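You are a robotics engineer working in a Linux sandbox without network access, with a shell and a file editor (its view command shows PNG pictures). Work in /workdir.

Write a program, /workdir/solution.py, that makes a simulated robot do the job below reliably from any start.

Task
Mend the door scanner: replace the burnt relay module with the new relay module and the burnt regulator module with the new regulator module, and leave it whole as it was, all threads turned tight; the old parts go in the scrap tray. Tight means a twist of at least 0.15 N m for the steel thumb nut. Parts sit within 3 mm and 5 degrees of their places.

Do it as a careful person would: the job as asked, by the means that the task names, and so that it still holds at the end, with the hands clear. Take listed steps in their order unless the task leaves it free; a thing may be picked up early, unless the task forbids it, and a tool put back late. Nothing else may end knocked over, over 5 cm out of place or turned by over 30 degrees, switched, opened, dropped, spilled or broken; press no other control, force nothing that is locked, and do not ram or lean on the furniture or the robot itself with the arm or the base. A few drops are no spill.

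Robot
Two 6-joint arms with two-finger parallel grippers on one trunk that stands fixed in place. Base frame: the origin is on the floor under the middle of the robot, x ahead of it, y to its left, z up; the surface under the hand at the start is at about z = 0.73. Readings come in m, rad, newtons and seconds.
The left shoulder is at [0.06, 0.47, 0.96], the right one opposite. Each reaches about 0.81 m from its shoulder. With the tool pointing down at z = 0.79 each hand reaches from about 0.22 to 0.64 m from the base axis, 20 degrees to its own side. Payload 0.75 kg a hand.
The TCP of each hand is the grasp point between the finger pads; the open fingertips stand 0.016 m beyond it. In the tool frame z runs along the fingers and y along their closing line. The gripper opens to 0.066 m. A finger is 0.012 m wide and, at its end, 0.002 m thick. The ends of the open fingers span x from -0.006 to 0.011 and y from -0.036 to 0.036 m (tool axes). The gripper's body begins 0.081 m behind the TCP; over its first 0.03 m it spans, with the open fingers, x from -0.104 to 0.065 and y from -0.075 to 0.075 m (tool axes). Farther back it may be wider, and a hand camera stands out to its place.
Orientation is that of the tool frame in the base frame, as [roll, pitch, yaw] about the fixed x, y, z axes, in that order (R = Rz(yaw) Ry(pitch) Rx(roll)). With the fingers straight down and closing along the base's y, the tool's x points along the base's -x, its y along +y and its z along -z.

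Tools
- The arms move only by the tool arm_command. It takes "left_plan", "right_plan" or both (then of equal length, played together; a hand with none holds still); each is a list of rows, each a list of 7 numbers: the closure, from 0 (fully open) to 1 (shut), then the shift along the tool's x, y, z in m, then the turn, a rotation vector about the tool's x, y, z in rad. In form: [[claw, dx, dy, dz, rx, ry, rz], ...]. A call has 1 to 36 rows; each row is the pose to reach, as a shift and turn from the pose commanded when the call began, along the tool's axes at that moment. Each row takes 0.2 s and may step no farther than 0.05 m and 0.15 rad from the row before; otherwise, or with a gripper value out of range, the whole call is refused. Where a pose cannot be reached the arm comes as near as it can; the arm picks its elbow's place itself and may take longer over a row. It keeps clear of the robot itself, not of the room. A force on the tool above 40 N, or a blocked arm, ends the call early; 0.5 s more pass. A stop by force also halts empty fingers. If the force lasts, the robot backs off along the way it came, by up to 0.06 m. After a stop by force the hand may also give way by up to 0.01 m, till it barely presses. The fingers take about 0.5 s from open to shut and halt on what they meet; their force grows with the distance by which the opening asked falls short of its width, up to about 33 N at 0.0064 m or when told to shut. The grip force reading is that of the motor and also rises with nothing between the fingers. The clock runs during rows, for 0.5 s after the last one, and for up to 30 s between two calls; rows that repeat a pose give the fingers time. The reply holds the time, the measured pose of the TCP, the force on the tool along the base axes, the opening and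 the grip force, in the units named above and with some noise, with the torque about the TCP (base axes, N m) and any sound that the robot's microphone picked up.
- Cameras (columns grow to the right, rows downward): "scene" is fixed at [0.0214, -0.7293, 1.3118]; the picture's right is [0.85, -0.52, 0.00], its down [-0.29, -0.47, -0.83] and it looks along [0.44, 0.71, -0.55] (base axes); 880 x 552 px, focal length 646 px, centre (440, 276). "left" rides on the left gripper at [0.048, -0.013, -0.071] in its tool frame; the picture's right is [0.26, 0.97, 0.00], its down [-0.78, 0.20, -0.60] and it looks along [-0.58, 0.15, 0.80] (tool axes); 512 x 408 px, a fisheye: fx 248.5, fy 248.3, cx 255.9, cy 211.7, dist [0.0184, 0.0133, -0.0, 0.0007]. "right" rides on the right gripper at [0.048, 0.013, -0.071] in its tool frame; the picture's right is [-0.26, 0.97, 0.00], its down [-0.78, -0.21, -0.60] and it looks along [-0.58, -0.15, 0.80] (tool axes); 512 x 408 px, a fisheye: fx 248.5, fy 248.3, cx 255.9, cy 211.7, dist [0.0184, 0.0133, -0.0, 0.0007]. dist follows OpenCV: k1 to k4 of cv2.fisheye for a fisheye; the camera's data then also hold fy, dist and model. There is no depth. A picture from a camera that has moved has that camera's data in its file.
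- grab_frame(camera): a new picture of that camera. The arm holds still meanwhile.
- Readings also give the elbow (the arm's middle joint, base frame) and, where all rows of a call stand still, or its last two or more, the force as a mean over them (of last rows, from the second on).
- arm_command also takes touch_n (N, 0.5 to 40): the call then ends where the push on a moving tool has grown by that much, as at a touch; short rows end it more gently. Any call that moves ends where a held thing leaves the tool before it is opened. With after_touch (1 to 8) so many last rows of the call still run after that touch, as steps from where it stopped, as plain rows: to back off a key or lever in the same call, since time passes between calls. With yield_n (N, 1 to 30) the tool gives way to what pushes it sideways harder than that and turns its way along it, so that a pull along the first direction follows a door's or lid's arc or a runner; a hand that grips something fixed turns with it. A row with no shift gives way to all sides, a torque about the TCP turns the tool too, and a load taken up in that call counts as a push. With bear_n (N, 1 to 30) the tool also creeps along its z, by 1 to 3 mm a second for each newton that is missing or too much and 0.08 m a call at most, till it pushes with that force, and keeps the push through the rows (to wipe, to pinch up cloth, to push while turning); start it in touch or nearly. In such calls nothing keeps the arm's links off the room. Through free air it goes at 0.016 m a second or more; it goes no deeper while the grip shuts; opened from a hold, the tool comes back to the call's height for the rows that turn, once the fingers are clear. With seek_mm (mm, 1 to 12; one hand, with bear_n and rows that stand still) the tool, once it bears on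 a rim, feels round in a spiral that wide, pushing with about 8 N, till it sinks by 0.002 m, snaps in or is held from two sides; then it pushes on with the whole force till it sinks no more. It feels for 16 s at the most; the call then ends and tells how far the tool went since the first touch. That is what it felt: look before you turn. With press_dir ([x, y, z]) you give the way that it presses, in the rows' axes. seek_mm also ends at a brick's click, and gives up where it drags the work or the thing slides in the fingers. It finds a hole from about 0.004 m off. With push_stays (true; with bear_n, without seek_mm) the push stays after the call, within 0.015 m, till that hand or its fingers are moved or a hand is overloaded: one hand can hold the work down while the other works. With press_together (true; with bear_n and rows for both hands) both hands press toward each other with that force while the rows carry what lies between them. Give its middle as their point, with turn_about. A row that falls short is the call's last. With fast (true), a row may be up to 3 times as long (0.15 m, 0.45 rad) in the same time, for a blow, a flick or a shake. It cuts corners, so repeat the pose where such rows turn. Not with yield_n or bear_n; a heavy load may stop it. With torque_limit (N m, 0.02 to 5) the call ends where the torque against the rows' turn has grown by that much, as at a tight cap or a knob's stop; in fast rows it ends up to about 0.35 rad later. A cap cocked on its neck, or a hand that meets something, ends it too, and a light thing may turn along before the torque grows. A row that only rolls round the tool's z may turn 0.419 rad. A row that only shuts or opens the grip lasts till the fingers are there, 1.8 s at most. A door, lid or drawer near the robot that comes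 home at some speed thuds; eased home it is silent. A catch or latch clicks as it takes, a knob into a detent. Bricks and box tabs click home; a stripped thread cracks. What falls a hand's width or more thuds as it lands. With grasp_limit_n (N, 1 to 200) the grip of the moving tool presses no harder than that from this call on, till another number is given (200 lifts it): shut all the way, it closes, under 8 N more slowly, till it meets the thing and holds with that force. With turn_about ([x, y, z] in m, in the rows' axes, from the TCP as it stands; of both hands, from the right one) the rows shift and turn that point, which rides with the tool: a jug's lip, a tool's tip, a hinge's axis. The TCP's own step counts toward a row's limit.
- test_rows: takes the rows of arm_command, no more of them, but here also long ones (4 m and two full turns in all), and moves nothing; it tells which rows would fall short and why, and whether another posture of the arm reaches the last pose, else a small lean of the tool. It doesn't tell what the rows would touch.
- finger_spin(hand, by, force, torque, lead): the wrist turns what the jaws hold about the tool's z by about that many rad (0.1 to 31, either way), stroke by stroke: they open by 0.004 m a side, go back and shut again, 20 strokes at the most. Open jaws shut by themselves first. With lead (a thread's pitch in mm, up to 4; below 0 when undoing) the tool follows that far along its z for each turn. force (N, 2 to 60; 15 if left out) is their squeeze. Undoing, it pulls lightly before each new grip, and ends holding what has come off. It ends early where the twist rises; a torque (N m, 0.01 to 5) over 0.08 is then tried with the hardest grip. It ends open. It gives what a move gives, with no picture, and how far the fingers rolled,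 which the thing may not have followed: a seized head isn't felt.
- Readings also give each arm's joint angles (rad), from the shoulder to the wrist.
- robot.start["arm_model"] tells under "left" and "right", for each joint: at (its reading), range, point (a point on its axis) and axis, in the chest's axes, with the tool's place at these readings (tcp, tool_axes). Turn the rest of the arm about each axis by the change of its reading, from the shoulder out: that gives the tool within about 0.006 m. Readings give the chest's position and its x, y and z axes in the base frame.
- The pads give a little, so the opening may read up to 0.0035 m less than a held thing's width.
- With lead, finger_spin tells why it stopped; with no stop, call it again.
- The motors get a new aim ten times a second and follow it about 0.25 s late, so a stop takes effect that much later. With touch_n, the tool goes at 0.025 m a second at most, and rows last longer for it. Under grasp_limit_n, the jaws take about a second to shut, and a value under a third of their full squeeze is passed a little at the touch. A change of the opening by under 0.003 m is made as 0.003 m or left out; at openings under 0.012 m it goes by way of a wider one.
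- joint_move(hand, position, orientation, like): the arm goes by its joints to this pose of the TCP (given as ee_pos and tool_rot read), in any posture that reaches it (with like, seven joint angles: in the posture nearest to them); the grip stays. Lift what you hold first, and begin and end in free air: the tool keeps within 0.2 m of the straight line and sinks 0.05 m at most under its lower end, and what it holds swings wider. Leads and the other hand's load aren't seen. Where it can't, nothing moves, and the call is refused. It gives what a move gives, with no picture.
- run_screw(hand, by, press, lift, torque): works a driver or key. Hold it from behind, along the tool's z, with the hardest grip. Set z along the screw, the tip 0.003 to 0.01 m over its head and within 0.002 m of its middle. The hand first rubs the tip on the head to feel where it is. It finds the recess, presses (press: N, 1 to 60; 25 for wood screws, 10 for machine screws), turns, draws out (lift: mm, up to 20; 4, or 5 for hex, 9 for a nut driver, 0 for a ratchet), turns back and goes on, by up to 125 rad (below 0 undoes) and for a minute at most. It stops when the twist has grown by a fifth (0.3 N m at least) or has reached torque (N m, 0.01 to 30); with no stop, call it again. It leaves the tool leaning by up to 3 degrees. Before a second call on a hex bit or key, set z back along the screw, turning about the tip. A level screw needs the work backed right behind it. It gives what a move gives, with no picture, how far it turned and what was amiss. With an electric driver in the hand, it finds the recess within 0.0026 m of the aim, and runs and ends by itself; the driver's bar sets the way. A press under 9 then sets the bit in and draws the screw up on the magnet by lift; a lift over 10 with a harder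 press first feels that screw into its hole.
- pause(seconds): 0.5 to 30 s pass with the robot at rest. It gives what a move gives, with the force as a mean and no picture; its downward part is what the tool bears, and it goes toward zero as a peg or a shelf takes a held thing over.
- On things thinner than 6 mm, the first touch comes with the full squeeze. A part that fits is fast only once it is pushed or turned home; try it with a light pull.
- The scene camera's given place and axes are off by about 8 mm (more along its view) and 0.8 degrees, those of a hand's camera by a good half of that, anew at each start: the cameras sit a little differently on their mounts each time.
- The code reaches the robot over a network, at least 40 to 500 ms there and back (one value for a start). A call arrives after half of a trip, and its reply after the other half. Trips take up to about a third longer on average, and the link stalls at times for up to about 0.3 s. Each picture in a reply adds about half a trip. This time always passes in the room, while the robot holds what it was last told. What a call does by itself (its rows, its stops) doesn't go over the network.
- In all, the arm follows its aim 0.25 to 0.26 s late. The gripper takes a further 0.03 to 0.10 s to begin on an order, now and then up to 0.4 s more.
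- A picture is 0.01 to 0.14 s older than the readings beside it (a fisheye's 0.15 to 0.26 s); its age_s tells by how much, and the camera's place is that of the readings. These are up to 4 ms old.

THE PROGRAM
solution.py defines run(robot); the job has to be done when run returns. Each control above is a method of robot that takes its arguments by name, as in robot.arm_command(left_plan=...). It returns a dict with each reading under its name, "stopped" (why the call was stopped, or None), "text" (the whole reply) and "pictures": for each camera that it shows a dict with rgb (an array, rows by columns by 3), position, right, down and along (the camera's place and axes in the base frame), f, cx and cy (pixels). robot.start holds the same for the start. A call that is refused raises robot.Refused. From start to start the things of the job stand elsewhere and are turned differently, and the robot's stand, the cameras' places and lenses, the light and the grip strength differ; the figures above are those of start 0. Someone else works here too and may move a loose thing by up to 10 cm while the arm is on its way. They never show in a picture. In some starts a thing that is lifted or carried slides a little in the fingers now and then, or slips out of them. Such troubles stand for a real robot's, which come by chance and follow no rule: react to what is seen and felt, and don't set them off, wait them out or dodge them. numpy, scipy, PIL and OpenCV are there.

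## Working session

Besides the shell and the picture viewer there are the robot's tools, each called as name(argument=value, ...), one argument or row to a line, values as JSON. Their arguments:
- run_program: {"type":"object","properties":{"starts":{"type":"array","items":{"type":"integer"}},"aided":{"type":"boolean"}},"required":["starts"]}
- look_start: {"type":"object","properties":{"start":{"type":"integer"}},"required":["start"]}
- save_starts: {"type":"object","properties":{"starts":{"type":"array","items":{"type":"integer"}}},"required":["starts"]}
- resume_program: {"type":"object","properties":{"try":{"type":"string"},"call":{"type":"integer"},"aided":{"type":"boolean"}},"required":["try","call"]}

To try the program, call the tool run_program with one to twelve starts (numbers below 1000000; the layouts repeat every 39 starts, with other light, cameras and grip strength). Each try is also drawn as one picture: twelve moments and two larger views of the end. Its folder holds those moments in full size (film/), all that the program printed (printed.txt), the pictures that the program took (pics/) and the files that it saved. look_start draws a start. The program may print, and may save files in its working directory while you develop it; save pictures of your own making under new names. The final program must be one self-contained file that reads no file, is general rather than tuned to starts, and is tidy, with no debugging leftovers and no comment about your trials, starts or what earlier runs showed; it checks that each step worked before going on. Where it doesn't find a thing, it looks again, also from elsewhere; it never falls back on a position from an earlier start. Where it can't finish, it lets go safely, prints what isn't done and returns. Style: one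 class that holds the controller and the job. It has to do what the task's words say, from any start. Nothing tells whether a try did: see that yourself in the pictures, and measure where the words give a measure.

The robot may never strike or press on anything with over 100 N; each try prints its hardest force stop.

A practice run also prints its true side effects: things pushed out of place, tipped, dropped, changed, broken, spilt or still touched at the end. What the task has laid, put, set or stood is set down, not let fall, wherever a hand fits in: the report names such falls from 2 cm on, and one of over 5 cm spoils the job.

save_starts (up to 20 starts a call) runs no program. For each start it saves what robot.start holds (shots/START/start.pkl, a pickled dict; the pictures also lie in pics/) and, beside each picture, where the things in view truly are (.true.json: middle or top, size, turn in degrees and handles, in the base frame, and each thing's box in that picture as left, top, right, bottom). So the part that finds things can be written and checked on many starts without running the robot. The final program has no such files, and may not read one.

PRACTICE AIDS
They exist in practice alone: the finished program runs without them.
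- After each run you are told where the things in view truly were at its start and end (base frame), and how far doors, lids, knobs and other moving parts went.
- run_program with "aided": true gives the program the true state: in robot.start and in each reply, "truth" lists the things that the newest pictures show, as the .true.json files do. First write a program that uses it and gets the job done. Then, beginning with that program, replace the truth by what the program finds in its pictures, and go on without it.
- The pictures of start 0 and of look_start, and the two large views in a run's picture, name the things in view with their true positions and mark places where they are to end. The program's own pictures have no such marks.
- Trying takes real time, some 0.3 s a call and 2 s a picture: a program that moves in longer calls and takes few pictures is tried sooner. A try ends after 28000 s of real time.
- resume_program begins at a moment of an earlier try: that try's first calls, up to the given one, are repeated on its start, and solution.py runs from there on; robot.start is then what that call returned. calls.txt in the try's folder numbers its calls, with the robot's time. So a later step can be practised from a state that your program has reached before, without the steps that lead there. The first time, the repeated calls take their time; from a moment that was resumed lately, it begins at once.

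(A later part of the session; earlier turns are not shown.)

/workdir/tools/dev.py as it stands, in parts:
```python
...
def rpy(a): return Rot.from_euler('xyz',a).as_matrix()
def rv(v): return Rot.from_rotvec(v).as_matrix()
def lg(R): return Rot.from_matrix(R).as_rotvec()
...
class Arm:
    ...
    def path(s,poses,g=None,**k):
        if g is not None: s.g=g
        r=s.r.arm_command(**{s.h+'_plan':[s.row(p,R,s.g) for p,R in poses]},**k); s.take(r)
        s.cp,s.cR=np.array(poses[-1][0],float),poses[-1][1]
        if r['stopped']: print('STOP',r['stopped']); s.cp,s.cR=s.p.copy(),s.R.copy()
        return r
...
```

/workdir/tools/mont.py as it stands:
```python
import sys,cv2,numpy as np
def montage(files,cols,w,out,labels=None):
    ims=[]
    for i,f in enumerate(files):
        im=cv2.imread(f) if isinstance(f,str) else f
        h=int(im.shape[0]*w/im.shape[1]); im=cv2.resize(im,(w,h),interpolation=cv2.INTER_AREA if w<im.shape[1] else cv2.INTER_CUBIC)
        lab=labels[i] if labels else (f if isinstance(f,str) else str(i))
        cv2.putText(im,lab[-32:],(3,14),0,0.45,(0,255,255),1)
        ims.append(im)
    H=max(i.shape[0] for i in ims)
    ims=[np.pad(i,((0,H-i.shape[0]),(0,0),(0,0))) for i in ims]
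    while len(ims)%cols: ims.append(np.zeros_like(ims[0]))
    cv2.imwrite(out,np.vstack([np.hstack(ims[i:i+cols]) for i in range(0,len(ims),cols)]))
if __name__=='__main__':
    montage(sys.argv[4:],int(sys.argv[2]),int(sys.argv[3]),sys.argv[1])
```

```bash
cd /workdir; head -50 runs/005_start2/printed.txt | cut -c1-130; ls runs/005_start2/pics | grep right.png | tr '\n' ' '; python3 tools/mont.py view/m1.png 4 480 $(ls runs/005_start2/pics/*right.png | tail -16)
```

```text
hi p [ 0.4163 -0.1178  0.931 ] err mm [-1.7 -2.8  1. ] deg [-0.32 -0.4   0.09] F [-4.9 -5.2 -2. ] T [ 0.15 -0.09  0.04] w 0.0659
at p [ 0.4212 -0.1143  0.8767] err mm [3.2 0.7 6.7] deg [ 0.09 -0.69  0.09] F [0.5 1.6 2.2] T [-0.05  0.15 -0.02] w 0.0659
ax0 1 p [ 0.4212 -0.1148  0.8756] err mm [2.2 0.2 5.6] deg [-0.02 -0.57  0.09] F [-0.5 -0.7  1.7] T [-0.04  0.15  0.  ] w 0.0659
ax0 2 p [ 0.4213 -0.115   0.8754] err mm [1.3 0.  5.4] deg [-0.02 -0.57  0.09] F [0.6 0.1 1.3] T [-0.08  0.13 -0.07] w 0.0659
ax0 3 p [ 0.421  -0.1154  0.8722] err mm [ 0.  -0.4  2.2] deg [-0.32 -0.4  -0.02] F [-4.4 -3.9  0.7] T [ 0.05  0.   -0.02] w 0.065
ax0 4 p [ 0.4222 -0.1161  0.8717] err mm [ 0.2 -1.1  1.7] deg [-0.32 -0.4  -0.09] F [-5.4 -4.8  0.1] T [ 0.1  -0.03 -0.06] w 0.065
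ax0 5 p [ 0.4223 -0.1161  0.8708] err mm [-0.7 -1.1  0.8] deg [-0.32 -0.29 -0.09] F [-4.4 -4.9 -0.6] T [ 0.08  0.03 -0.01] w 0.065
ax0 6 p [ 0.4236 -0.1158  0.8702] err mm [-0.4 -0.8  0.2] deg [-0.32 -0.29 -0.09] F [-5.2 -6.2 -0.2] T [ 0.08 -0.05 -0.01] w 0.065
ax0 7 p [ 0.4237 -0.1157  0.8702] err mm [-1.3 -0.7  0.2] deg [-0.26 -0.4  -0.09] F [-6.2 -5.1 -0.6] T [ 0.11 -0.06  0.  ] w 0.065
ax0 8 p [ 0.4252 -0.1147  0.8708] err mm [-0.8  0.3  0.8] deg [-0.21 -0.4  -0.09] F [-5.9 -5.6 -0.4] T [ 0.14 -0.12 -0.01] w 0.065
ax0 7 p [ 0.4253 -0.1146  0.8708] err mm [0.3 0.4 0.8] deg [-0.21 -0.4  -0.09] F [2.  2.4 1.5] T [-0.06  0.11 -0.05] w 0.0659
ax0 6 p [ 0.4251 -0.1148  0.8706] err mm [1.1 0.2 0.6] deg [-0.21 -0.4  -0.09] F [ 2.4  1.7 -0.7] T [ 0.08  0.01 -0.01] w 0.0659
ax0 5 p [ 0.4251 -0.1148  0.8705] err mm [2.1 0.2 0.5] deg [-0.26 -0.4  -0.09] F [1.8 1.8 0.1] T [0.04 0.   0.05] w 0.0659
ax0 4 p [ 0.4237 -0.1162  0.8687] err mm [ 1.7 -1.2 -1.3] deg [-0.49 -0.17 -0.15] F [2.9 2.  1.3] T [-0.03  0.11  0.04] w 0.0659
ax0 3 p [ 0.4237 -0.1161  0.8685] err mm [ 2.7 -1.1 -1.5] deg [-0.49 -0.17 -0.15] F [2.7 3.8 1.7] T [-0.09  0.13 -0.03] w 0.0659
ax0 2 p [ 0.4226 -0.1172  0.8667] err mm [ 2.6 -2.2 -3.3] deg [-0.61 -0.11 -0.15] F [3.4 4.4 0.5] T [-0.1   0.14 -0.01] w 0.0659
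ax0 1 p [ 0.4214 -0.1167  0.8663] err mm [ 2.4 -1.7 -3.7] deg [-0.72  0.   -0.09] F [4.2 4.7 0. ] T [-0.08  0.16  0.  ] w 0.0659
ax0 0 p [ 0.4199 -0.1167  0.8647] err mm [ 1.9 -1.7 -5.3] deg [-0.78  0.12 -0.09] F [ 4.6  4.6 -0.9] T [-0.1   0.13 -0.02] w 0.065
ax1 1 p [ 0.4197 -0.1167  0.8647] err mm [ 1.7 -2.7 -5.3] deg [-0.78  0.12 -0.09] F [ 5.1  4.  -0.4] T [-0.06  0.16 -0.01] w 0.065
ax1 2 p [ 0.4197 -0.1167  0.8648] err mm [ 1.7 -3.7 -5.2] deg [-0.78  0.12 -0.09] F [ 0.7  1.1 -0.7] T [ 0.03  0.06 -0.02] w 0.065
ax1 3 p [ 0.4198 -0.1166  0.8649] err mm [ 1.8 -4.6 -5.1] deg [-0.78  0.12 -0.09] F [-2.8 -3.4 -1.3] T [ 0.12 -0.06 -0.02] w 0.065
ax1 4 p [ 0.4189 -0.114   0.8666] err mm [ 0.9 -3.  -3.4] deg [-0.72  0.   -0.02] F [-2.5 -3.1 -1.6] T [ 0.15 -0.08 -0.01] w 0.065
ax1 5 p [ 0.4189 -0.1139  0.8667] err mm [ 0.9 -3.9 -3.3] deg [-0.72 -0.11 -0.02] F [-3.9 -2.7 -0.9] T [ 0.12 -0.06  0.01] w 0.065
ax1 6 p [ 0.4195 -0.112   0.8681] err mm [ 1.5 -3.  -1.9] deg [-0.49 -0.17  0.02] F [-4.8 -5.2 -0.6] T [ 0.13 -0.09 -0.03] w 0.065
ax1 7 p [ 0.4194 -0.1103  0.8697] err mm [ 1.4 -2.3 -0.3] deg [-0.32 -0.4   0.03] F [-4.1 -5.2 -1.3] T [ 0.15 -0.08  0.05] w 0.065
ax1 8 p [ 0.4194 -0.1084  0.8711] err mm [ 1.4 -1.4  1.1] deg [-0.21 -0.52  0.03] F [-4.7 -5.1 -0.4] T [ 0.15 -0.09  0.02] w 0.065
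ax1 7 p [ 0.4194 -0.1082  0.8712] err mm [ 1.4 -0.2  1.2] deg [-0.21 -0.52  0.03] F [-0.2 -0.8  0.4] T [ 0.01  0.07 -0.01] w 0.065
ax1 6 p [ 0.4193 -0.1083  0.8709] err mm [1.3 0.7 0.9] deg [-0.32 -0.52  0.03] F [2.3 2.5 2. ] T [-0.06  0.18 -0.03] w 0.0659
ax1 5 p [ 0.4187 -0.1095  0.8687] err mm [ 0.7  0.5 -1.3] deg [-0.43 -0.29  0.02] F [2.6 3.1 0.4] T [-0.12  0.18 -0.01] w 0.0659
ax1 4 p [ 0.4185 -0.1098  0.8683] err mm [ 0.5  1.2 -1.7] deg [-0.49 -0.29  0.02] F [2.4 3.3 1.6] T [-0.08  0.15 -0.02] w 0.0659
ax1 3 p [ 0.418  -0.1125  0.8657] err mm [ 0.  -0.5 -4.3] deg [-0.72 -0.11  0.02] F [4.1 4.8 0.9] T [-0.09  0.11 -0.02] w 0.0659
ax1 2 p [ 0.4178 -0.113   0.8653] err mm [-0.2  0.  -4.7] deg [-0.72  0.   -0.09] F [ 4.4  3.5 -1.1] T [-0.1   0.17 -0.02] w 0.065
ax1 1 p [ 0.4178 -0.1152  0.8633] err mm [-0.2 -1.2 -6.7] deg [-0.89  0.23 -0.09] F [ 4.8  5.4 -0.7] T [-0.07  0.15  0.  ] w 0.065
ax1 0 p [ 0.4182 -0.1157  0.8633] err mm [ 0.2 -0.7 -6.7] deg [-0.89  0.23 -0.09] F [ 4.9  5.5 -0.5] T [-0.08  0.15  0.  ] w 0.065
ax2 1 p [ 0.4184 -0.1158  0.8635] err mm [ 0.4 -0.8 -7.5] deg [-0.89  0.23 -0.09] F [ 3.3  5.1 -1.4] T [-0.02  0.02  0.01] w 0.065
ax2 2 p [ 0.4183 -0.1159  0.8636] err mm [ 0.3 -0.9 -8.4] deg [-1.01  0.23 -0.09] F [ 0.3  1.3 -2.4] T [ 0.12 -0.1  -0.03] w 0.065
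ax2 3 p [ 0.418  -0.1162  0.8638] err mm [ 0.  -1.2 -9.2] deg [-1.01  0.29 -0.09] F [ 0.6  0.9 -1.1] T [ 0.12 -0.1  -0.04] w 0.065
ax2 4 p [ 0.4175 -0.1165  0.8641] err mm [-0.5 -1.5 -9.9] deg [-1.12  0.29 -0.09] F [ 1.2  2.  -2.7] T [ 0.13 -0.09 -0.04] w 0.065
ax2 5 p [ 0.4173 -0.1168  0.8643] err mm [ -0.7  -1.8 -10.7] deg [-1.18  0.4  -0.09] F [ 2.1  2.  -2.7] T [ 0.16 -0.1   0.03] w 0.
ax2 6 p [ 0.4173 -0.1168  0.8646] err mm [ -0.7  -1.8 -11.4] deg [-1.12  0.4  -0.09] F [ 2.9  1.7 -2.5] T [ 0.09 -0.07 -0.01] w 0.
ax2 7 p [ 0.4168 -0.1174  0.8648] err mm [ -1.2  -2.4 -12.2] deg [-1.29  0.57 -0.08] F [ 0.8  0.5 -2.8] T [ 0.14 -0.09 -0.02] w 0.
ax2 8 p [ 0.4169 -0.1173  0.8651] err mm [ -1.1  -2.3 -12.9] deg [-1.29  0.57 -0.08] F [ 3.   3.3 -2.8] T [ 0.1  -0.08 -0.01] w 0.
ax2 7 p [ 0.417  -0.1172  0.8656] err mm [ -1.   -2.2 -11.4] deg [-1.29  0.46 -0.09] F [ 2.6  3.4 -2.2] T [ 0.05  0.   -0.02] w 0.
ax2 6 p [ 0.4171 -0.1172  0.8658] err mm [ -0.9  -2.2 -10.2] deg [-1.29  0.46 -0.09] F [-0.6 -0.4 -2.6] T [ 0.08 -0.04 -0.02] w 0.
ax2 5 p [ 0.4172 -0.1171  0.866 ] err mm [-0.8 -2.1 -9. ] deg [-1.18  0.52 -0.09] F [ 2.1  3.  -1.8] T [-0.09  0.11  0.01] w 0.065
ax2 4 p [ 0.4173 -0.1169  0.866 ] err mm [-0.7 -1.9 -8. ] deg [-1.18  0.4  -0.09] F [ 2.5  3.6 -1.2] T [-0.1   0.11  0.  ] w 0.065
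ax2 3 p [ 0.4182 -0.116   0.8661] err mm [ 0.2 -1.  -6.9] deg [-0.89  0.23 -0.09] F [ 5.1  4.4 -1. ] T [-0.1   0.11 -0.02] w 0.065
ax2 2 p [ 0.4184 -0.1158  0.866 ] err mm [ 0.4 -0.8 -6. ] deg [-0.89  0.12 -0.09] F [4.6 5.2 0.5] T [-0.08  0.13 -0.03] w 0.0659
ax2 1 p [ 0.4186 -0.1156  0.866 ] err mm [ 0.6 -0.6 -5. ] deg [-0.84  0.   -0.09] F [ 4.2  4.7 -0.6] T [-0.09  0.11 -0.02] w 0.065
ax2 0 p [ 0.4188 -0.1157  0.8661] err mm [ 0.8 -0.7 -3.9] deg [-0.72  0.   -0.09] F [3.  3.5 0.7] T [-0.09  0.09 -0.02] w 0.0659
000_right.png 003_right.png 006_right.png 016_right.png 026_right.png 036_right.png 046_right.png 056_right.png 066_right.png 069_right.png 071_right.png 073_right.png 076_right.png 078_right.png 080_right.png 083_right.png 085_right.png 087_right.png 090_right.png 092_right.png 094_right.png 097_right.png 099_right.png 101_right.png 104_right.png 
```

View /workdir/view/m1.png

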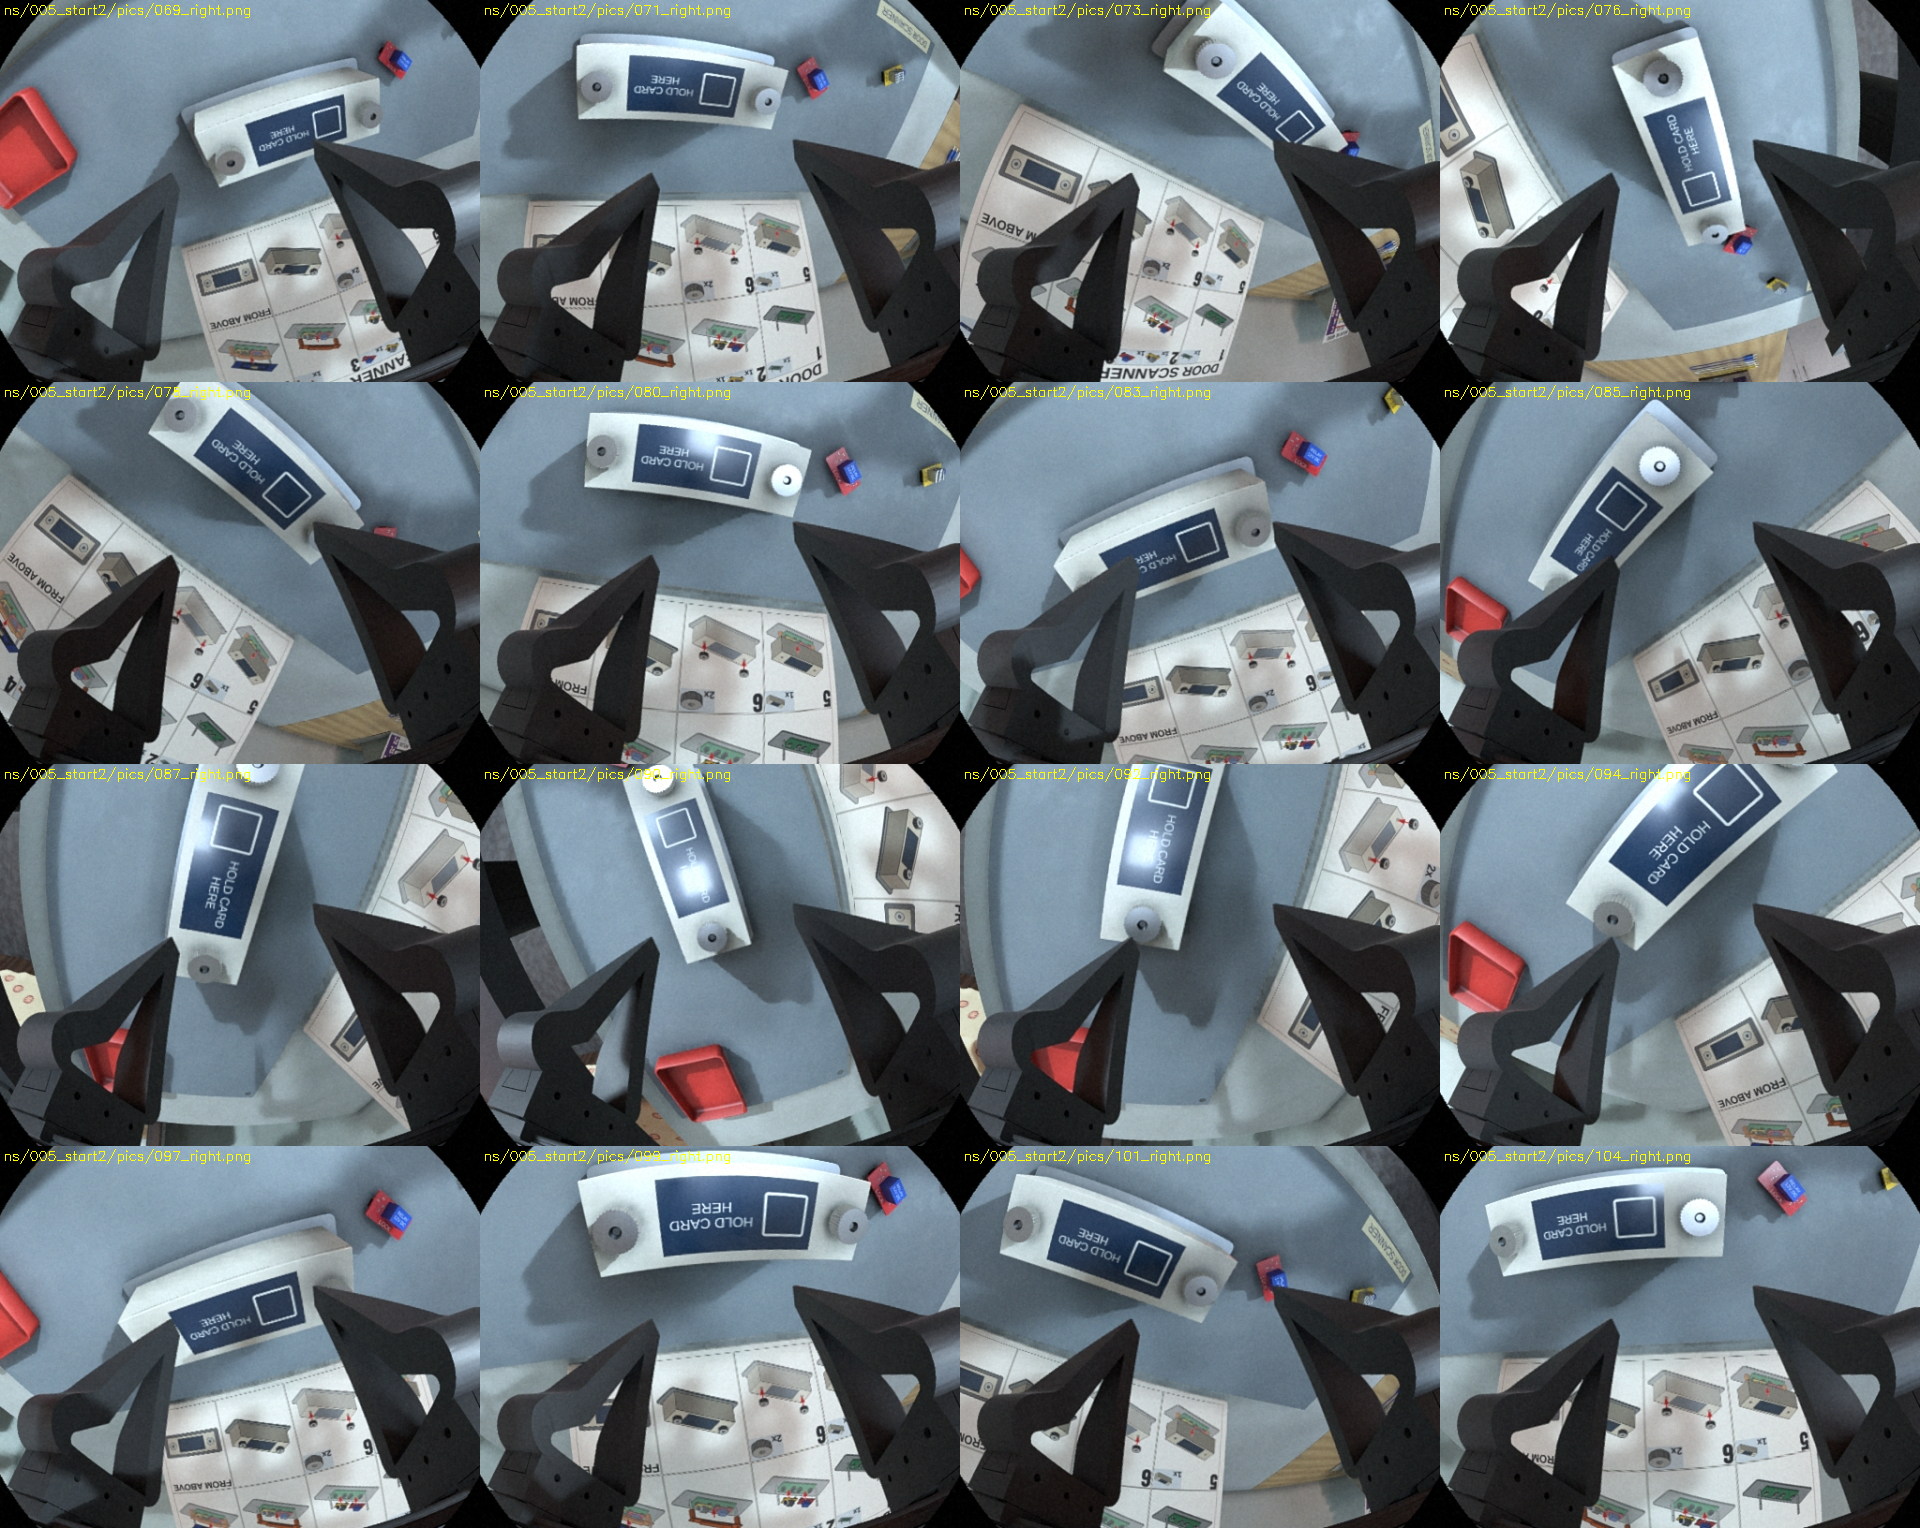

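```bash
cd /workdir && cat > tools/kin.py <<'E'
import numpy as np,pickle
from dev import *
J=[0,1,3,4,5,6]
class Kin:
    def __init__(s,start,hand):
        m=start['arm_model'][hand]; s.q0=np.array(m['at'])[J]; s.pt=np.array(m['point'])[J]+[0,0,0.96]; s.ax=np.array(m['axis'])[J]; s.ax/=np.linalg.norm(s.ax,axis=1)[:,None]
        s.p=np.array(m['tcp'])+[0,0,0.96]; s.R=Rot.from_matrix(np.array(m['tool_axes']).T).as_matrix(); s.lim=np.array(m['range'])[J]
    def fk(s,q,jac=False):
        R=np.eye(3); t=np.zeros(3); ax=[];pt=[]
        for a,p,d in zip(s.ax,s.pt,q-s.q0):
            ax.append(R@a); pt.append(R@p+t); Q=rv(a*d); t=t+R@(p-Q@p); R=R@Q
        P=R@s.p+t
        if jac: return P,R@s.R,np.array([np.r_[np.cross(a,P-p),a] for a,p in zip(ax,pt)]).T
        return P,R@s.R
    def ik(s,p,R,q):
        q=q.copy()
        for i in range(30):
            P,Q,Jm=s.fk(q,True); e=np.r_[p-P,lg(R@Q.T)]
            if abs(e).max()<1e-7: break
            d=np.linalg.solve(Jm.T@Jm+1e-7*np.eye(6),Jm.T@e); q+=d*min(1,0.3/abs(d).max())
        return q
def commanded(log,hand):
    s=log[0][2]; p=np.array(s[hand+'_ee_pos']); R=rpy(s[hand+'_tool_rot']); out=[]
    for n,k,r in log:
        if n=='arm_command' and hand+'_plan' in k:
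            row=k[hand+'_plan'][-1]; p=p+R@row[1:4]; R=R@rv(row[4:])
        if n=='joint_move' and k['hand']==hand: p=np.array(k['position']); R=rpy(k['orientation'])
        out.append((p,R))
    return out
E
cat > /tmp/a.py <<'E'
import sys; sys.path.insert(0,'/workdir/tools')
from kin import *
log=pickle.load(open('/workdir/runs/005_start2/log.pkl','rb'))
K=Kin(log[0][2],'right'); C=commanded(log,'right'); qp=K.q0
for (n,k,r),(p,R) in zip(log,C):
    if n=='arm_command' and 'right_plan' in k:
        q=np.array(r['right_joint angles'])[J]; qc=K.ik(p,R,q); P,Q=K.fk(q)
        pr=np.array(r['right_ee_pos']); qr=K.ik(pr,rpy(r['right_tool_rot']),q)
        print('dq',np.round((qr-qp)*1e3).astype(int),'err',np.round((qr-qc)*1e3,1),'fkerr',np.round((P-pr)*1e3,1)); qp=qr
print(q)
E
python3 /tmp/a.py
```

```text
dq [ 461  275 -215   -8  -75  462] err [  2.  -13.6  19.8  -9.1  -7.2   2.1] fkerr [ 0.  -0.3  0.6]
dq [  -3   67   71    1 -147   -2] err [ -0.6  -5.1 -14.4  -7.7   9.9   0.3] fkerr [ 0.3 -0.1  0.4]
dq [-1  2  0  0  1 -1] err [ 0.1 -5.6 -9.8 -7.7  8.6  1. ] fkerr [-0.   0.1  0.2]
dq [ 0  0  1  0 -1  0] err [ 1.1 -8.  -4.7 -7.7  5.9  2. ] fkerr [-0.1  0.3  0.4]
dq [ 0  6  0 -2 -1  3] err [ 2.9 -4.4  0.1 -9.4  3.3  6.5] fkerr [-0.3  0.3  0. ]
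dq [-3  2 -2  0  0 -1] err [ 1.7 -5.   2.9 -9.4  1.   6.4] fkerr [-0.3 -0.  -0.2]
dq [-1  2 -1  1  0 -1] err [ 2.4 -5.2  6.4 -7.9 -0.9  6.6] fkerr [-0.1  0.3  0.8]
dq [-1  5 -6  0  2 -1] err [ 2.4 -3.   4.6 -7.9 -1.3  6.6] fkerr [ 0.3 -0.3 -0.3]
dq [ 0 -1  2 -1 -3  1] err [ 4.  -6.5 10.9 -8.7 -6.2  8.5] fkerr [ 0.2 -0.4 -0.3]
dq [ -1   5 -11   1   5  -1] err [ 4.4 -4.   4.4 -7.9 -2.9  8.6] fkerr [-0.2 -0.3  0.2]
dq [ 0  0 -1  0  0  0] err [ 3.1 -1.  -1.1 -7.9 -0.4  7.2] fkerr [-0.3 -0.4  0.2]
dq [ 0 -1  2  0 -1  0] err [ 1.7  0.8 -3.5 -7.9  0.3  5.9] fkerr [-0.1 -0.2  0.4]
dq [ 0  1 -1 -1  1  1] err [ 0.6  3.9 -8.8 -8.6  3.1  5. ] fkerr [-0.1 -0.2  0.5]
dq [ 0 -1  8  0 -1  1] err [-0.8  5.6 -5.5 -8.7  3.7  4.7] fkerr [-0.1 -0.2  0.3]
dq [0 0 0 0 0 0] err [ -2.    8.6 -10.1  -8.7   5.4   3.4] fkerr [ 0.1 -0.   0.5]
dq [ 0 -2  9 -1 -6  1] err [-3.2  9.3 -5.  -9.5  1.7  2.6] fkerr [0.2 0.  0.3]
dq [2 1 0 0 2 1] err [-2.2 12.5 -9.3 -9.5  5.6  2.6] fkerr [ 0.2 -0.2  0.1]
dq [ 2  0  6  1 -4  2] err [-1.8 14.7 -7.6 -8.7  3.8  2.8] fkerr [-0.1  0.1  0.3]
dq [0 0 1 0 0 0] err [-2.9 11.8 -2.3 -8.7  1.5  1.6] fkerr [-0.4 -0.3 -0.2]
dq [0 0 0 0 0 0] err [-4.3  9.3  1.9 -8.7 -0.2  0.2] fkerr [-0.1 -0.  -0.3]
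dq [ 0  0 -1  0  1  0] err [-5.7  7.2  5.3 -8.7 -1.4 -1.2] fkerr [-0.2 -0.1 -0.4]
dq [ 5  1 -7 -1  4  4] err [-1.9  5.2  2.7 -9.4  1.   1.6] fkerr [ 0.2 -0.4 -0.2]
dq [ 1 -1  1 -1 -2  1] err [ -2.6   1.9   8.3 -10.9  -2.7   1.4] fkerr [ 0.2 -0.5 -0.3]
dq [ 1  2 -8  2  3 -1] err [-3.   1.4  4.3 -8.7 -1.7 -0.6] fkerr [-0.3 -0.1  0. ]
dq [ 3 -1 -3 -1  0  3] err [-1.6 -2.6  5.7 -9.4 -4.1  0.9] fkerr [-0.1 -0.3 -0.2]
dq [ 3  1 -7  0  3  3] err [-0.4 -4.   3.4 -9.4 -3.1  2.1] fkerr [ 0.3 -0.3 -0. ]
dq [ 0  0 -1  0  1  0] err [ 1.3 -1.1 -2.2 -9.4 -0.5  3.7] fkerr [0.2 0.  0.2]
dq [ 1  1  0 -1  1  1] err [  3.2   2.2  -7.2 -10.9   2.6   6.2] fkerr [ 0.1 -0.1  0.2]
dq [-1  1  6  2 -3 -2] err [ 3.2  5.9 -5.9 -9.4  1.9  5.9] fkerr [ 0.1 -0.1  0.4]
dq [ 0  0  2 -1 -1  0] err [  4.7   8.1  -8.5 -10.1   3.    7.7] fkerr [-0.1 -0.3  0.2]
dq [-3 -1 11 -1 -5 -2] err [  3.4   9.3  -1.4 -10.9  -0.4   6.6] fkerr [-0.1  0.5  0.3]
dq [-1  0  2  2  0  1] err [ 3.8 11.5 -4.  -9.4  1.4  8.5] fkerr [ 0.4 -0.1  0.1]
dq [-3  1  6  1 -2 -4] err [ 1.8 14.6 -2.2 -8.7  1.6  6.3] fkerr [ 0.3 -0.1 -0.1]
dq [-1  0  0  0  0 -1] err [ 2.  16.7 -6.2 -8.7  3.3  6.5] fkerr [-0.1  0.4 -0.1]
dq [ 0  0 -1  0  1  0] err [ 1.6 18.  -5.5 -8.7  1.4  6.1] fkerr [-0.3  0.5 -0.3]
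dq [ 1  0 -1 -1  2  1] err [  2.1  19.6  -5.1 -10.2   0.9   7.1] fkerr [-0.3  0.4  0.6]
dq [ 0 -1  2  1  0 -1] err [ 1.8 19.5 -2.3 -9.4 -1.3  6.6] fkerr [-0.3  0.4  0.4]
dq [ 1 -1  1 -1  1  1] err [  2.7  19.4   0.5 -10.9  -2.5   7.9] fkerr [-0.1  0.4  0.1]
dq [ 0  0 -1  1  3 -1] err [  2.3  20.6   1.2 -10.2  -2.3   7.2] fkerr [-0.3  0.3 -0.1]
dq [ 0 -1  0  1  0 -1] err [ 2.  20.9  3.1 -9.4 -5.2  6.7] fkerr [-0.3  0.3 -0.4]
dq [ 0  0 -1  0  5  0] err [ 1.8 22.1  3.9 -9.4 -2.9  6.5] fkerr [-0.4  0.3  0.4]
dq [ 0  0 -1  0  1  0] err [ 1.8 23.4  4.1 -9.4 -4.4  6.4] fkerr [-0.2  0.5  0.4]
dq [ 1 -1  0 -1 -1  1] err [  2.4  21.1   2.9 -10.9  -2.3   7.5] fkerr [-0.3  0.4 -0.1]
dq [ 0  0 -1  0  1  0] err [  2.3  19.9   0.7 -10.9   1.    7.4] fkerr [-0.4  0.4 -0.3]
dq [-1  0  0  2  0 -2] err [ 1.4 18.4 -1.  -8.7  3.4  5.8] fkerr [-0.5  0.3  0. ]
dq [ 1  0  0 -1 -2  1] err [  2.1  17.   -1.9 -10.2   4.4   7. ] fkerr [ 0.3 -0.4  0. ]
dq [-1  0 -1  1 -5 -1] err [ 1.6 16.1 -4.4 -8.7  2.1  6. ] fkerr [ 0.2 -0.5 -0.1]
dq [ 1  0  0 -1 -2  1] err [  2.1  15.1  -5.6 -10.2   3.    7.1] fkerr [ 0.2 -0.6 -0. ]
dq [ 0  0  1 -1 -2  1] err [  2.4  13.3  -6.1 -10.9   3.1   7.7] fkerr [ 0.  -0.7 -0.3]
dq [-1 -1  1  1 -2 -1] err [ 1.4 11.3 -6.3 -9.5  3.9  6.2] fkerr [ 0.1 -0.3 -0.4]
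dq [ -46 -367  492   40 -311  -72] err [  6.4  13.7  -1.4 -14.9   2.7  10. ] fkerr [-0.1  0.3  0.2]
dq [ -43  239 -415  172  177 -598] err [  3.1  -2.2   8.3 -12.2  -5.6   7.7] fkerr [-0.1 -0.2 -0.1]
dq [ -61 -129  297 -126 -269 -525] err [ 0.3 15.2  5.7 -8.4 -5.3  9. ] fkerr [-0.3  0.6  0.1]
dq [  99  229 -371  -68  481 -431] err [-2.5 -1.   0.4 -7.7 -1.4  2. ] fkerr [-0.3  0.4  0.2]
dq [ 124   41 -111 -206  -24  744] err [ 0.9 -1.6 -0.5 -7.3  5.3 -0.6] fkerr [-0.4  0.1 -0.1]
dq [-134  159 -305  295  217  303] err [ 0.  -0.9 -0.4 -7.5  1.  -4.2] fkerr [-0.4  0.4 -0.2]
dq [ 112 -291  598  -34 -509  595] err [ -3.3  30.8 -16.   -2.4   7.4  -2.3] fkerr [-0.4 -0.5 -0.1]
dq [ -15  294 -537  -94  354  516] err [ 3.1 -0.1 -2.7 -6.7  4.7 -1. ] fkerr [0.2 0.1 0.8]
dq [ -88 -293  563   49 -360  396] err [ -0.7  29.7 -16.4 -13.3   7.8  -0.1] fkerr [0.3 0.1 1.1]
dq [ -91 -164  167  136 -103  401] err [ 0.1 14.2  1.8 -7.4 -2.7 -6.9] fkerr [-0.3  0.3 -0. ]
dq [ -18   82  -37  -28  -30 -565] err [ 1.2 -9.9 15.8 -5.  -5.   5.1] fkerr [-0.5  0.2  0.1]
dq [ 105  180 -264 -210  286 -282] err [-4.1 -1.8 -1.6 -3.3  0.3  5.8] fkerr [-0.3  0.3 -0.2]
dq [ 147 -102  159  -10 -149 -351] err [  3.6  25.1 -11.9 -12.4   8.1   8.9] fkerr [ 0.2 -0.2  0.1]
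dq [-179   36  -49  133  -81 -542] err [-1.1 -9.1  1.9 -9.7 12.4  7.7] fkerr [0.3 0.2 0.4]
dq [ 103  150 -362  119  373 -422] err [-2.3 -3.6  4.5 -8.5  1.5 -1.6] fkerr [-0.3 -0.2 -0.1]
dq [ -11  130 -237 -128   95  525] err [ 0.6 -5.4  9.6 -8.8 -5.3  0.2] fkerr [ 0.5 -0.6  0.6]
[0.785 0.82  0.881 0.031 1.381 0.478]
```

```bash
cd /workdir && cat > tools/vis.py <<'E'
import numpy as np,cv2,pickle
from dev import *
def camR(pic): return Rot.from_matrix(np.array([pic['right'],pic['down'],pic['along']]).T).as_matrix()
def proj_c(pic,X):
    X=np.atleast_2d(X)
    if pic.get('model')!='fisheye': return X[:,:2]/X[:,2:]*pic['f']+[pic['cx'],pic['cy']]
    r=np.hypot(X[:,0],X[:,1])+1e-12; t=np.arctan2(r,X[:,2]); k=pic['dist']; t2=t*t
    d=t*(1+t2*(k[0]+t2*(k[1]+t2*(k[2]+t2*k[3]))))/r
    return np.c_[X[:,0]*d*pic['f']+pic['cx'],X[:,1]*d*pic['fy']+pic['cy']]
def ray_c(pic,uv):
    uv=np.atleast_2d(uv).astype(float); x=(uv[:,0]-pic['cx'])/pic['f']; y=(uv[:,1]-pic['cy'])/pic.get('fy',pic['f'])
    if pic.get('model')!='fisheye': v=np.c_[x,y,np.ones_like(x)]; return v/np.linalg.norm(v,axis=1)[:,None]
    d=np.hypot(x,y)+1e-12; t=d.copy(); k=pic['dist']
    for i in range(8): t2=t*t; t=d/(1+t2*(k[0]+t2*(k[1]+t2*(k[2]+t2*k[3]))))
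    return np.c_[x/d*np.sin(t),y/d*np.sin(t),np.cos(t)]
def proj(pic,X,p=None,R=None):
    p=pic['position'] if p is None else p; R=camR(pic) if R is None else R
    return proj_c(pic,(np.atleast_2d(X)-p)@R)
def pics(log,cam):
    out=[];last=log[0][2]
    for i,(n,k,r) in enumerate(log):
        if cam+'_ee_pos' in r or 'left_ee_pos' in r: last=r
        if cam in r['pictures']: out.append((i,r['pictures'][cam],last))
    return out
def poly(im,uv,S,col=(0,255,0),closed=False):
    cv2.polylines(im,[np.round(((uv+0.5)*S-0.5)*16).astype(np.int32)],closed,col,1,cv2.LINE_AA,4)
def seg(a,b,n=20): return np.array(a)+np.linspace(0,1,n)[:,None]*(np.array(b)-np.array(a))
def big(rgb,S): return cv2.resize(rgb[:,:,::-1],None,fx=S,fy=S,interpolation=cv2.INTER_CUBIC)
def ortho(pic,p,R,o,ex,ey,xr,yr,res=0.0002):
    xs=np.arange(xr[0],xr[1],res); ys=np.arange(yr[0],yr[1],res); X,Y=np.meshgrid(xs,ys)
    P=np.array(o)+X.reshape(-1,1)*np.array(ex)+Y.reshape(-1,1)*np.array(ey)
    uv=proj(pic,P,p,R).reshape(*X.shape,2).astype(np.float32)
    return cv2.remap(pic['rgb'][:,:,::-1],uv[...,0],uv[...,1],cv2.INTER_CUBIC)
E
cat > /tmp/a.py <<'E'
import sys; sys.path.insert(0,'/workdir/tools')
from vis import *; from mont import montage
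log=pickle.load(open('/workdir/runs/005_start2/log.pkl','rb'))
P=pics(log,'right'); ims=[]
for i,pic,r in [P[j] for j in (2,10,12,22)]:
    im=big(pic['rgb'],2); c=np.array([0.4183,-0.115,0.801])
    cs=[c+[a*.029,b*.085,0] for a,b in [(1,1),(1,-1),(-1,-1),(-1,1),(1,1)]]
    for a,b in zip(cs,cs[1:]): poly(im,proj(pic,seg(a,b)),2)
    p=np.array(r['right_ee_pos']); R=rpy(r['right_tool_rot'])
    for y in(-1,1): poly(im,proj(pic,seg(p+R@[-.006,y*.033,.016],p+R@[.006,y*.033,.016])),2,(0,0,255))
    print(R.T@(pic['position']-p),(R.T@camR(pic)).T.ravel())
    ims.append(im)
montage(ims,2,900,'/workdir/view/m1.png')
E
python3 /tmp/a.py
```

```text
[ 0.0479  0.0133 -0.0709] [-0.2556  0.9668 -0.0003 -0.7754 -0.2052 -0.5972 -0.5774 -0.1524  0.8021]
[ 0.0477  0.0133 -0.0711] [-0.2553  0.9669 -0.0003 -0.7763 -0.2051 -0.5961 -0.5764 -0.152   0.8029]
[ 0.0472  0.0127 -0.0708] [-0.2538  0.9673  0.0003 -0.7756 -0.2033 -0.5976 -0.578  -0.1519  0.8018]
[ 0.0478  0.0135 -0.0709] [-0.2545  0.9671 -0.0008 -0.7753 -0.2045 -0.5976 -0.5781 -0.1515  0.8018]
```

View /workdir/view/m1.png

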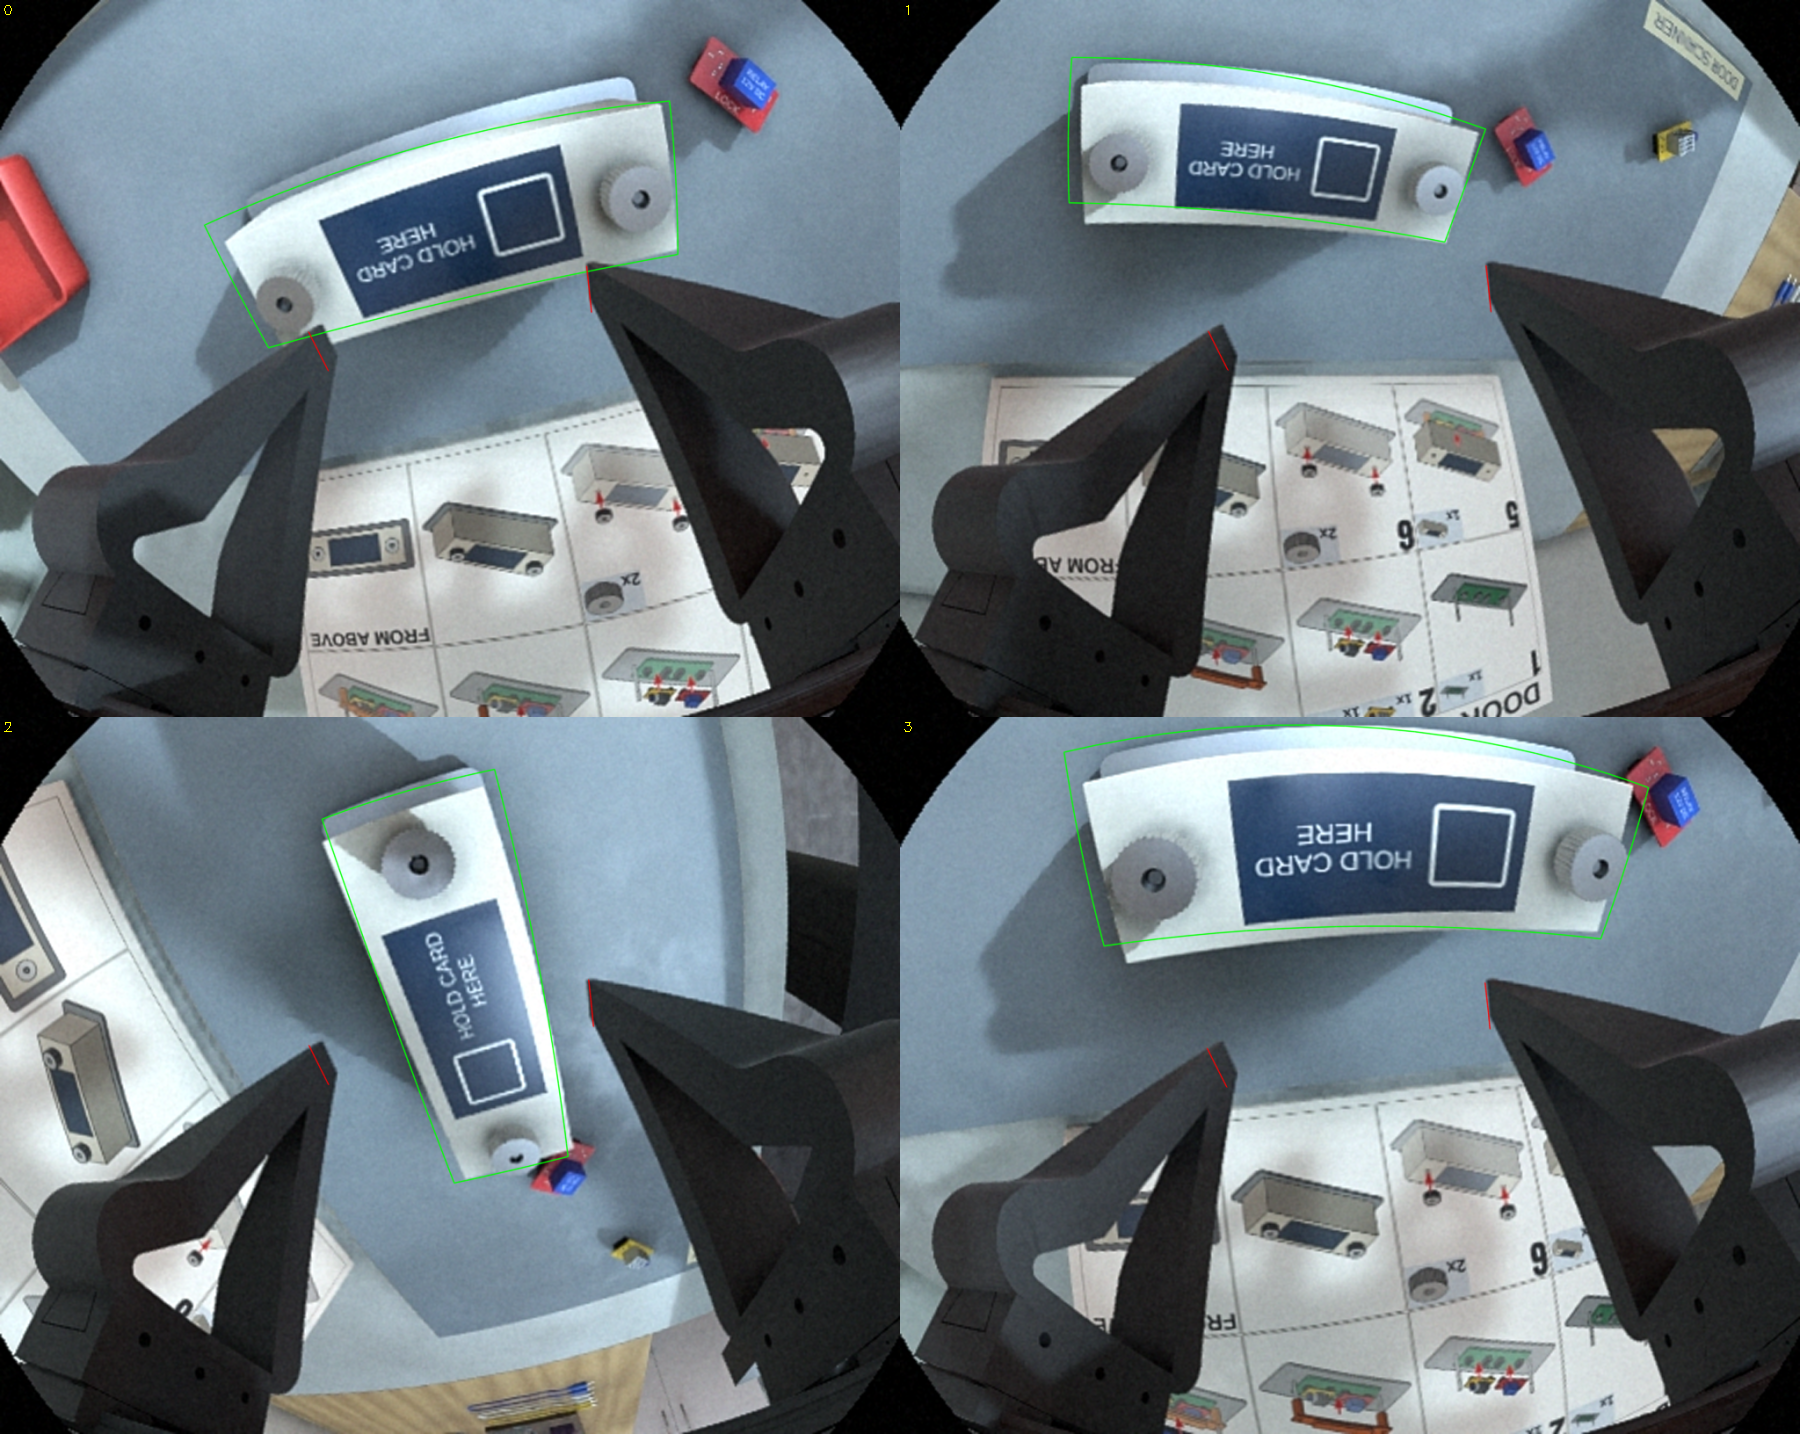

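```bash
cd /workdir && cat > /tmp/a.py <<'E'
import sys; sys.path.insert(0,'/workdir/tools')
from vis import *; from mont import montage
for cam in ('left','right'):
  A=[]
  for s in range(39):
    d=pickle.load(open(f'/workdir/shots/{s}/start.pkl','rb')); pic=d['pictures'][cam]
    p=np.array(d[cam+'_ee_pos']); R=rpy(d[cam+'_tool_rot'])
    A.append(np.r_[R.T@(pic['position']-p)*1e3,lg(R.T@camR(pic)),pic['f'],pic['fy'],pic['cx'],pic['cy'],pic['dist']])
  A=np.array(A); print(cam); print(A.mean(0)); print(A.std(0))
ims=[]
for s in range(12):
    d=pickle.load(open(f'/workdir/shots/{s}/start.pkl','rb')); ims.append(d['pictures']['left' if s%2 else 'right']['rgb'][:,:,::-1].copy())
montage(ims,4,480,'/workdir/view/m1.png')
E
python3 /tmp/a.py
```

```text
left
[ 48.0499 -12.8173 -70.5866  -0.544   -0.4188   1.2642 248.5    248.3    255.9    211.7      0.0184   0.0133   0.       0.0007]
[0.6447 0.654  0.137  0.001  0.0012 0.0011 0.     0.     0.     0.     0.     0.     0.     0.    ]
right
[ 48.0586  12.8038 -71.011   -0.4485  -0.5824   1.7594 248.5    248.3    255.9    211.7      0.0184   0.0133   0.       0.0007]
[0.5044 0.4957 0.1935 0.0012 0.0012 0.0011 0.     0.     0.     0.     0.     0.     0.     0.    ]
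```

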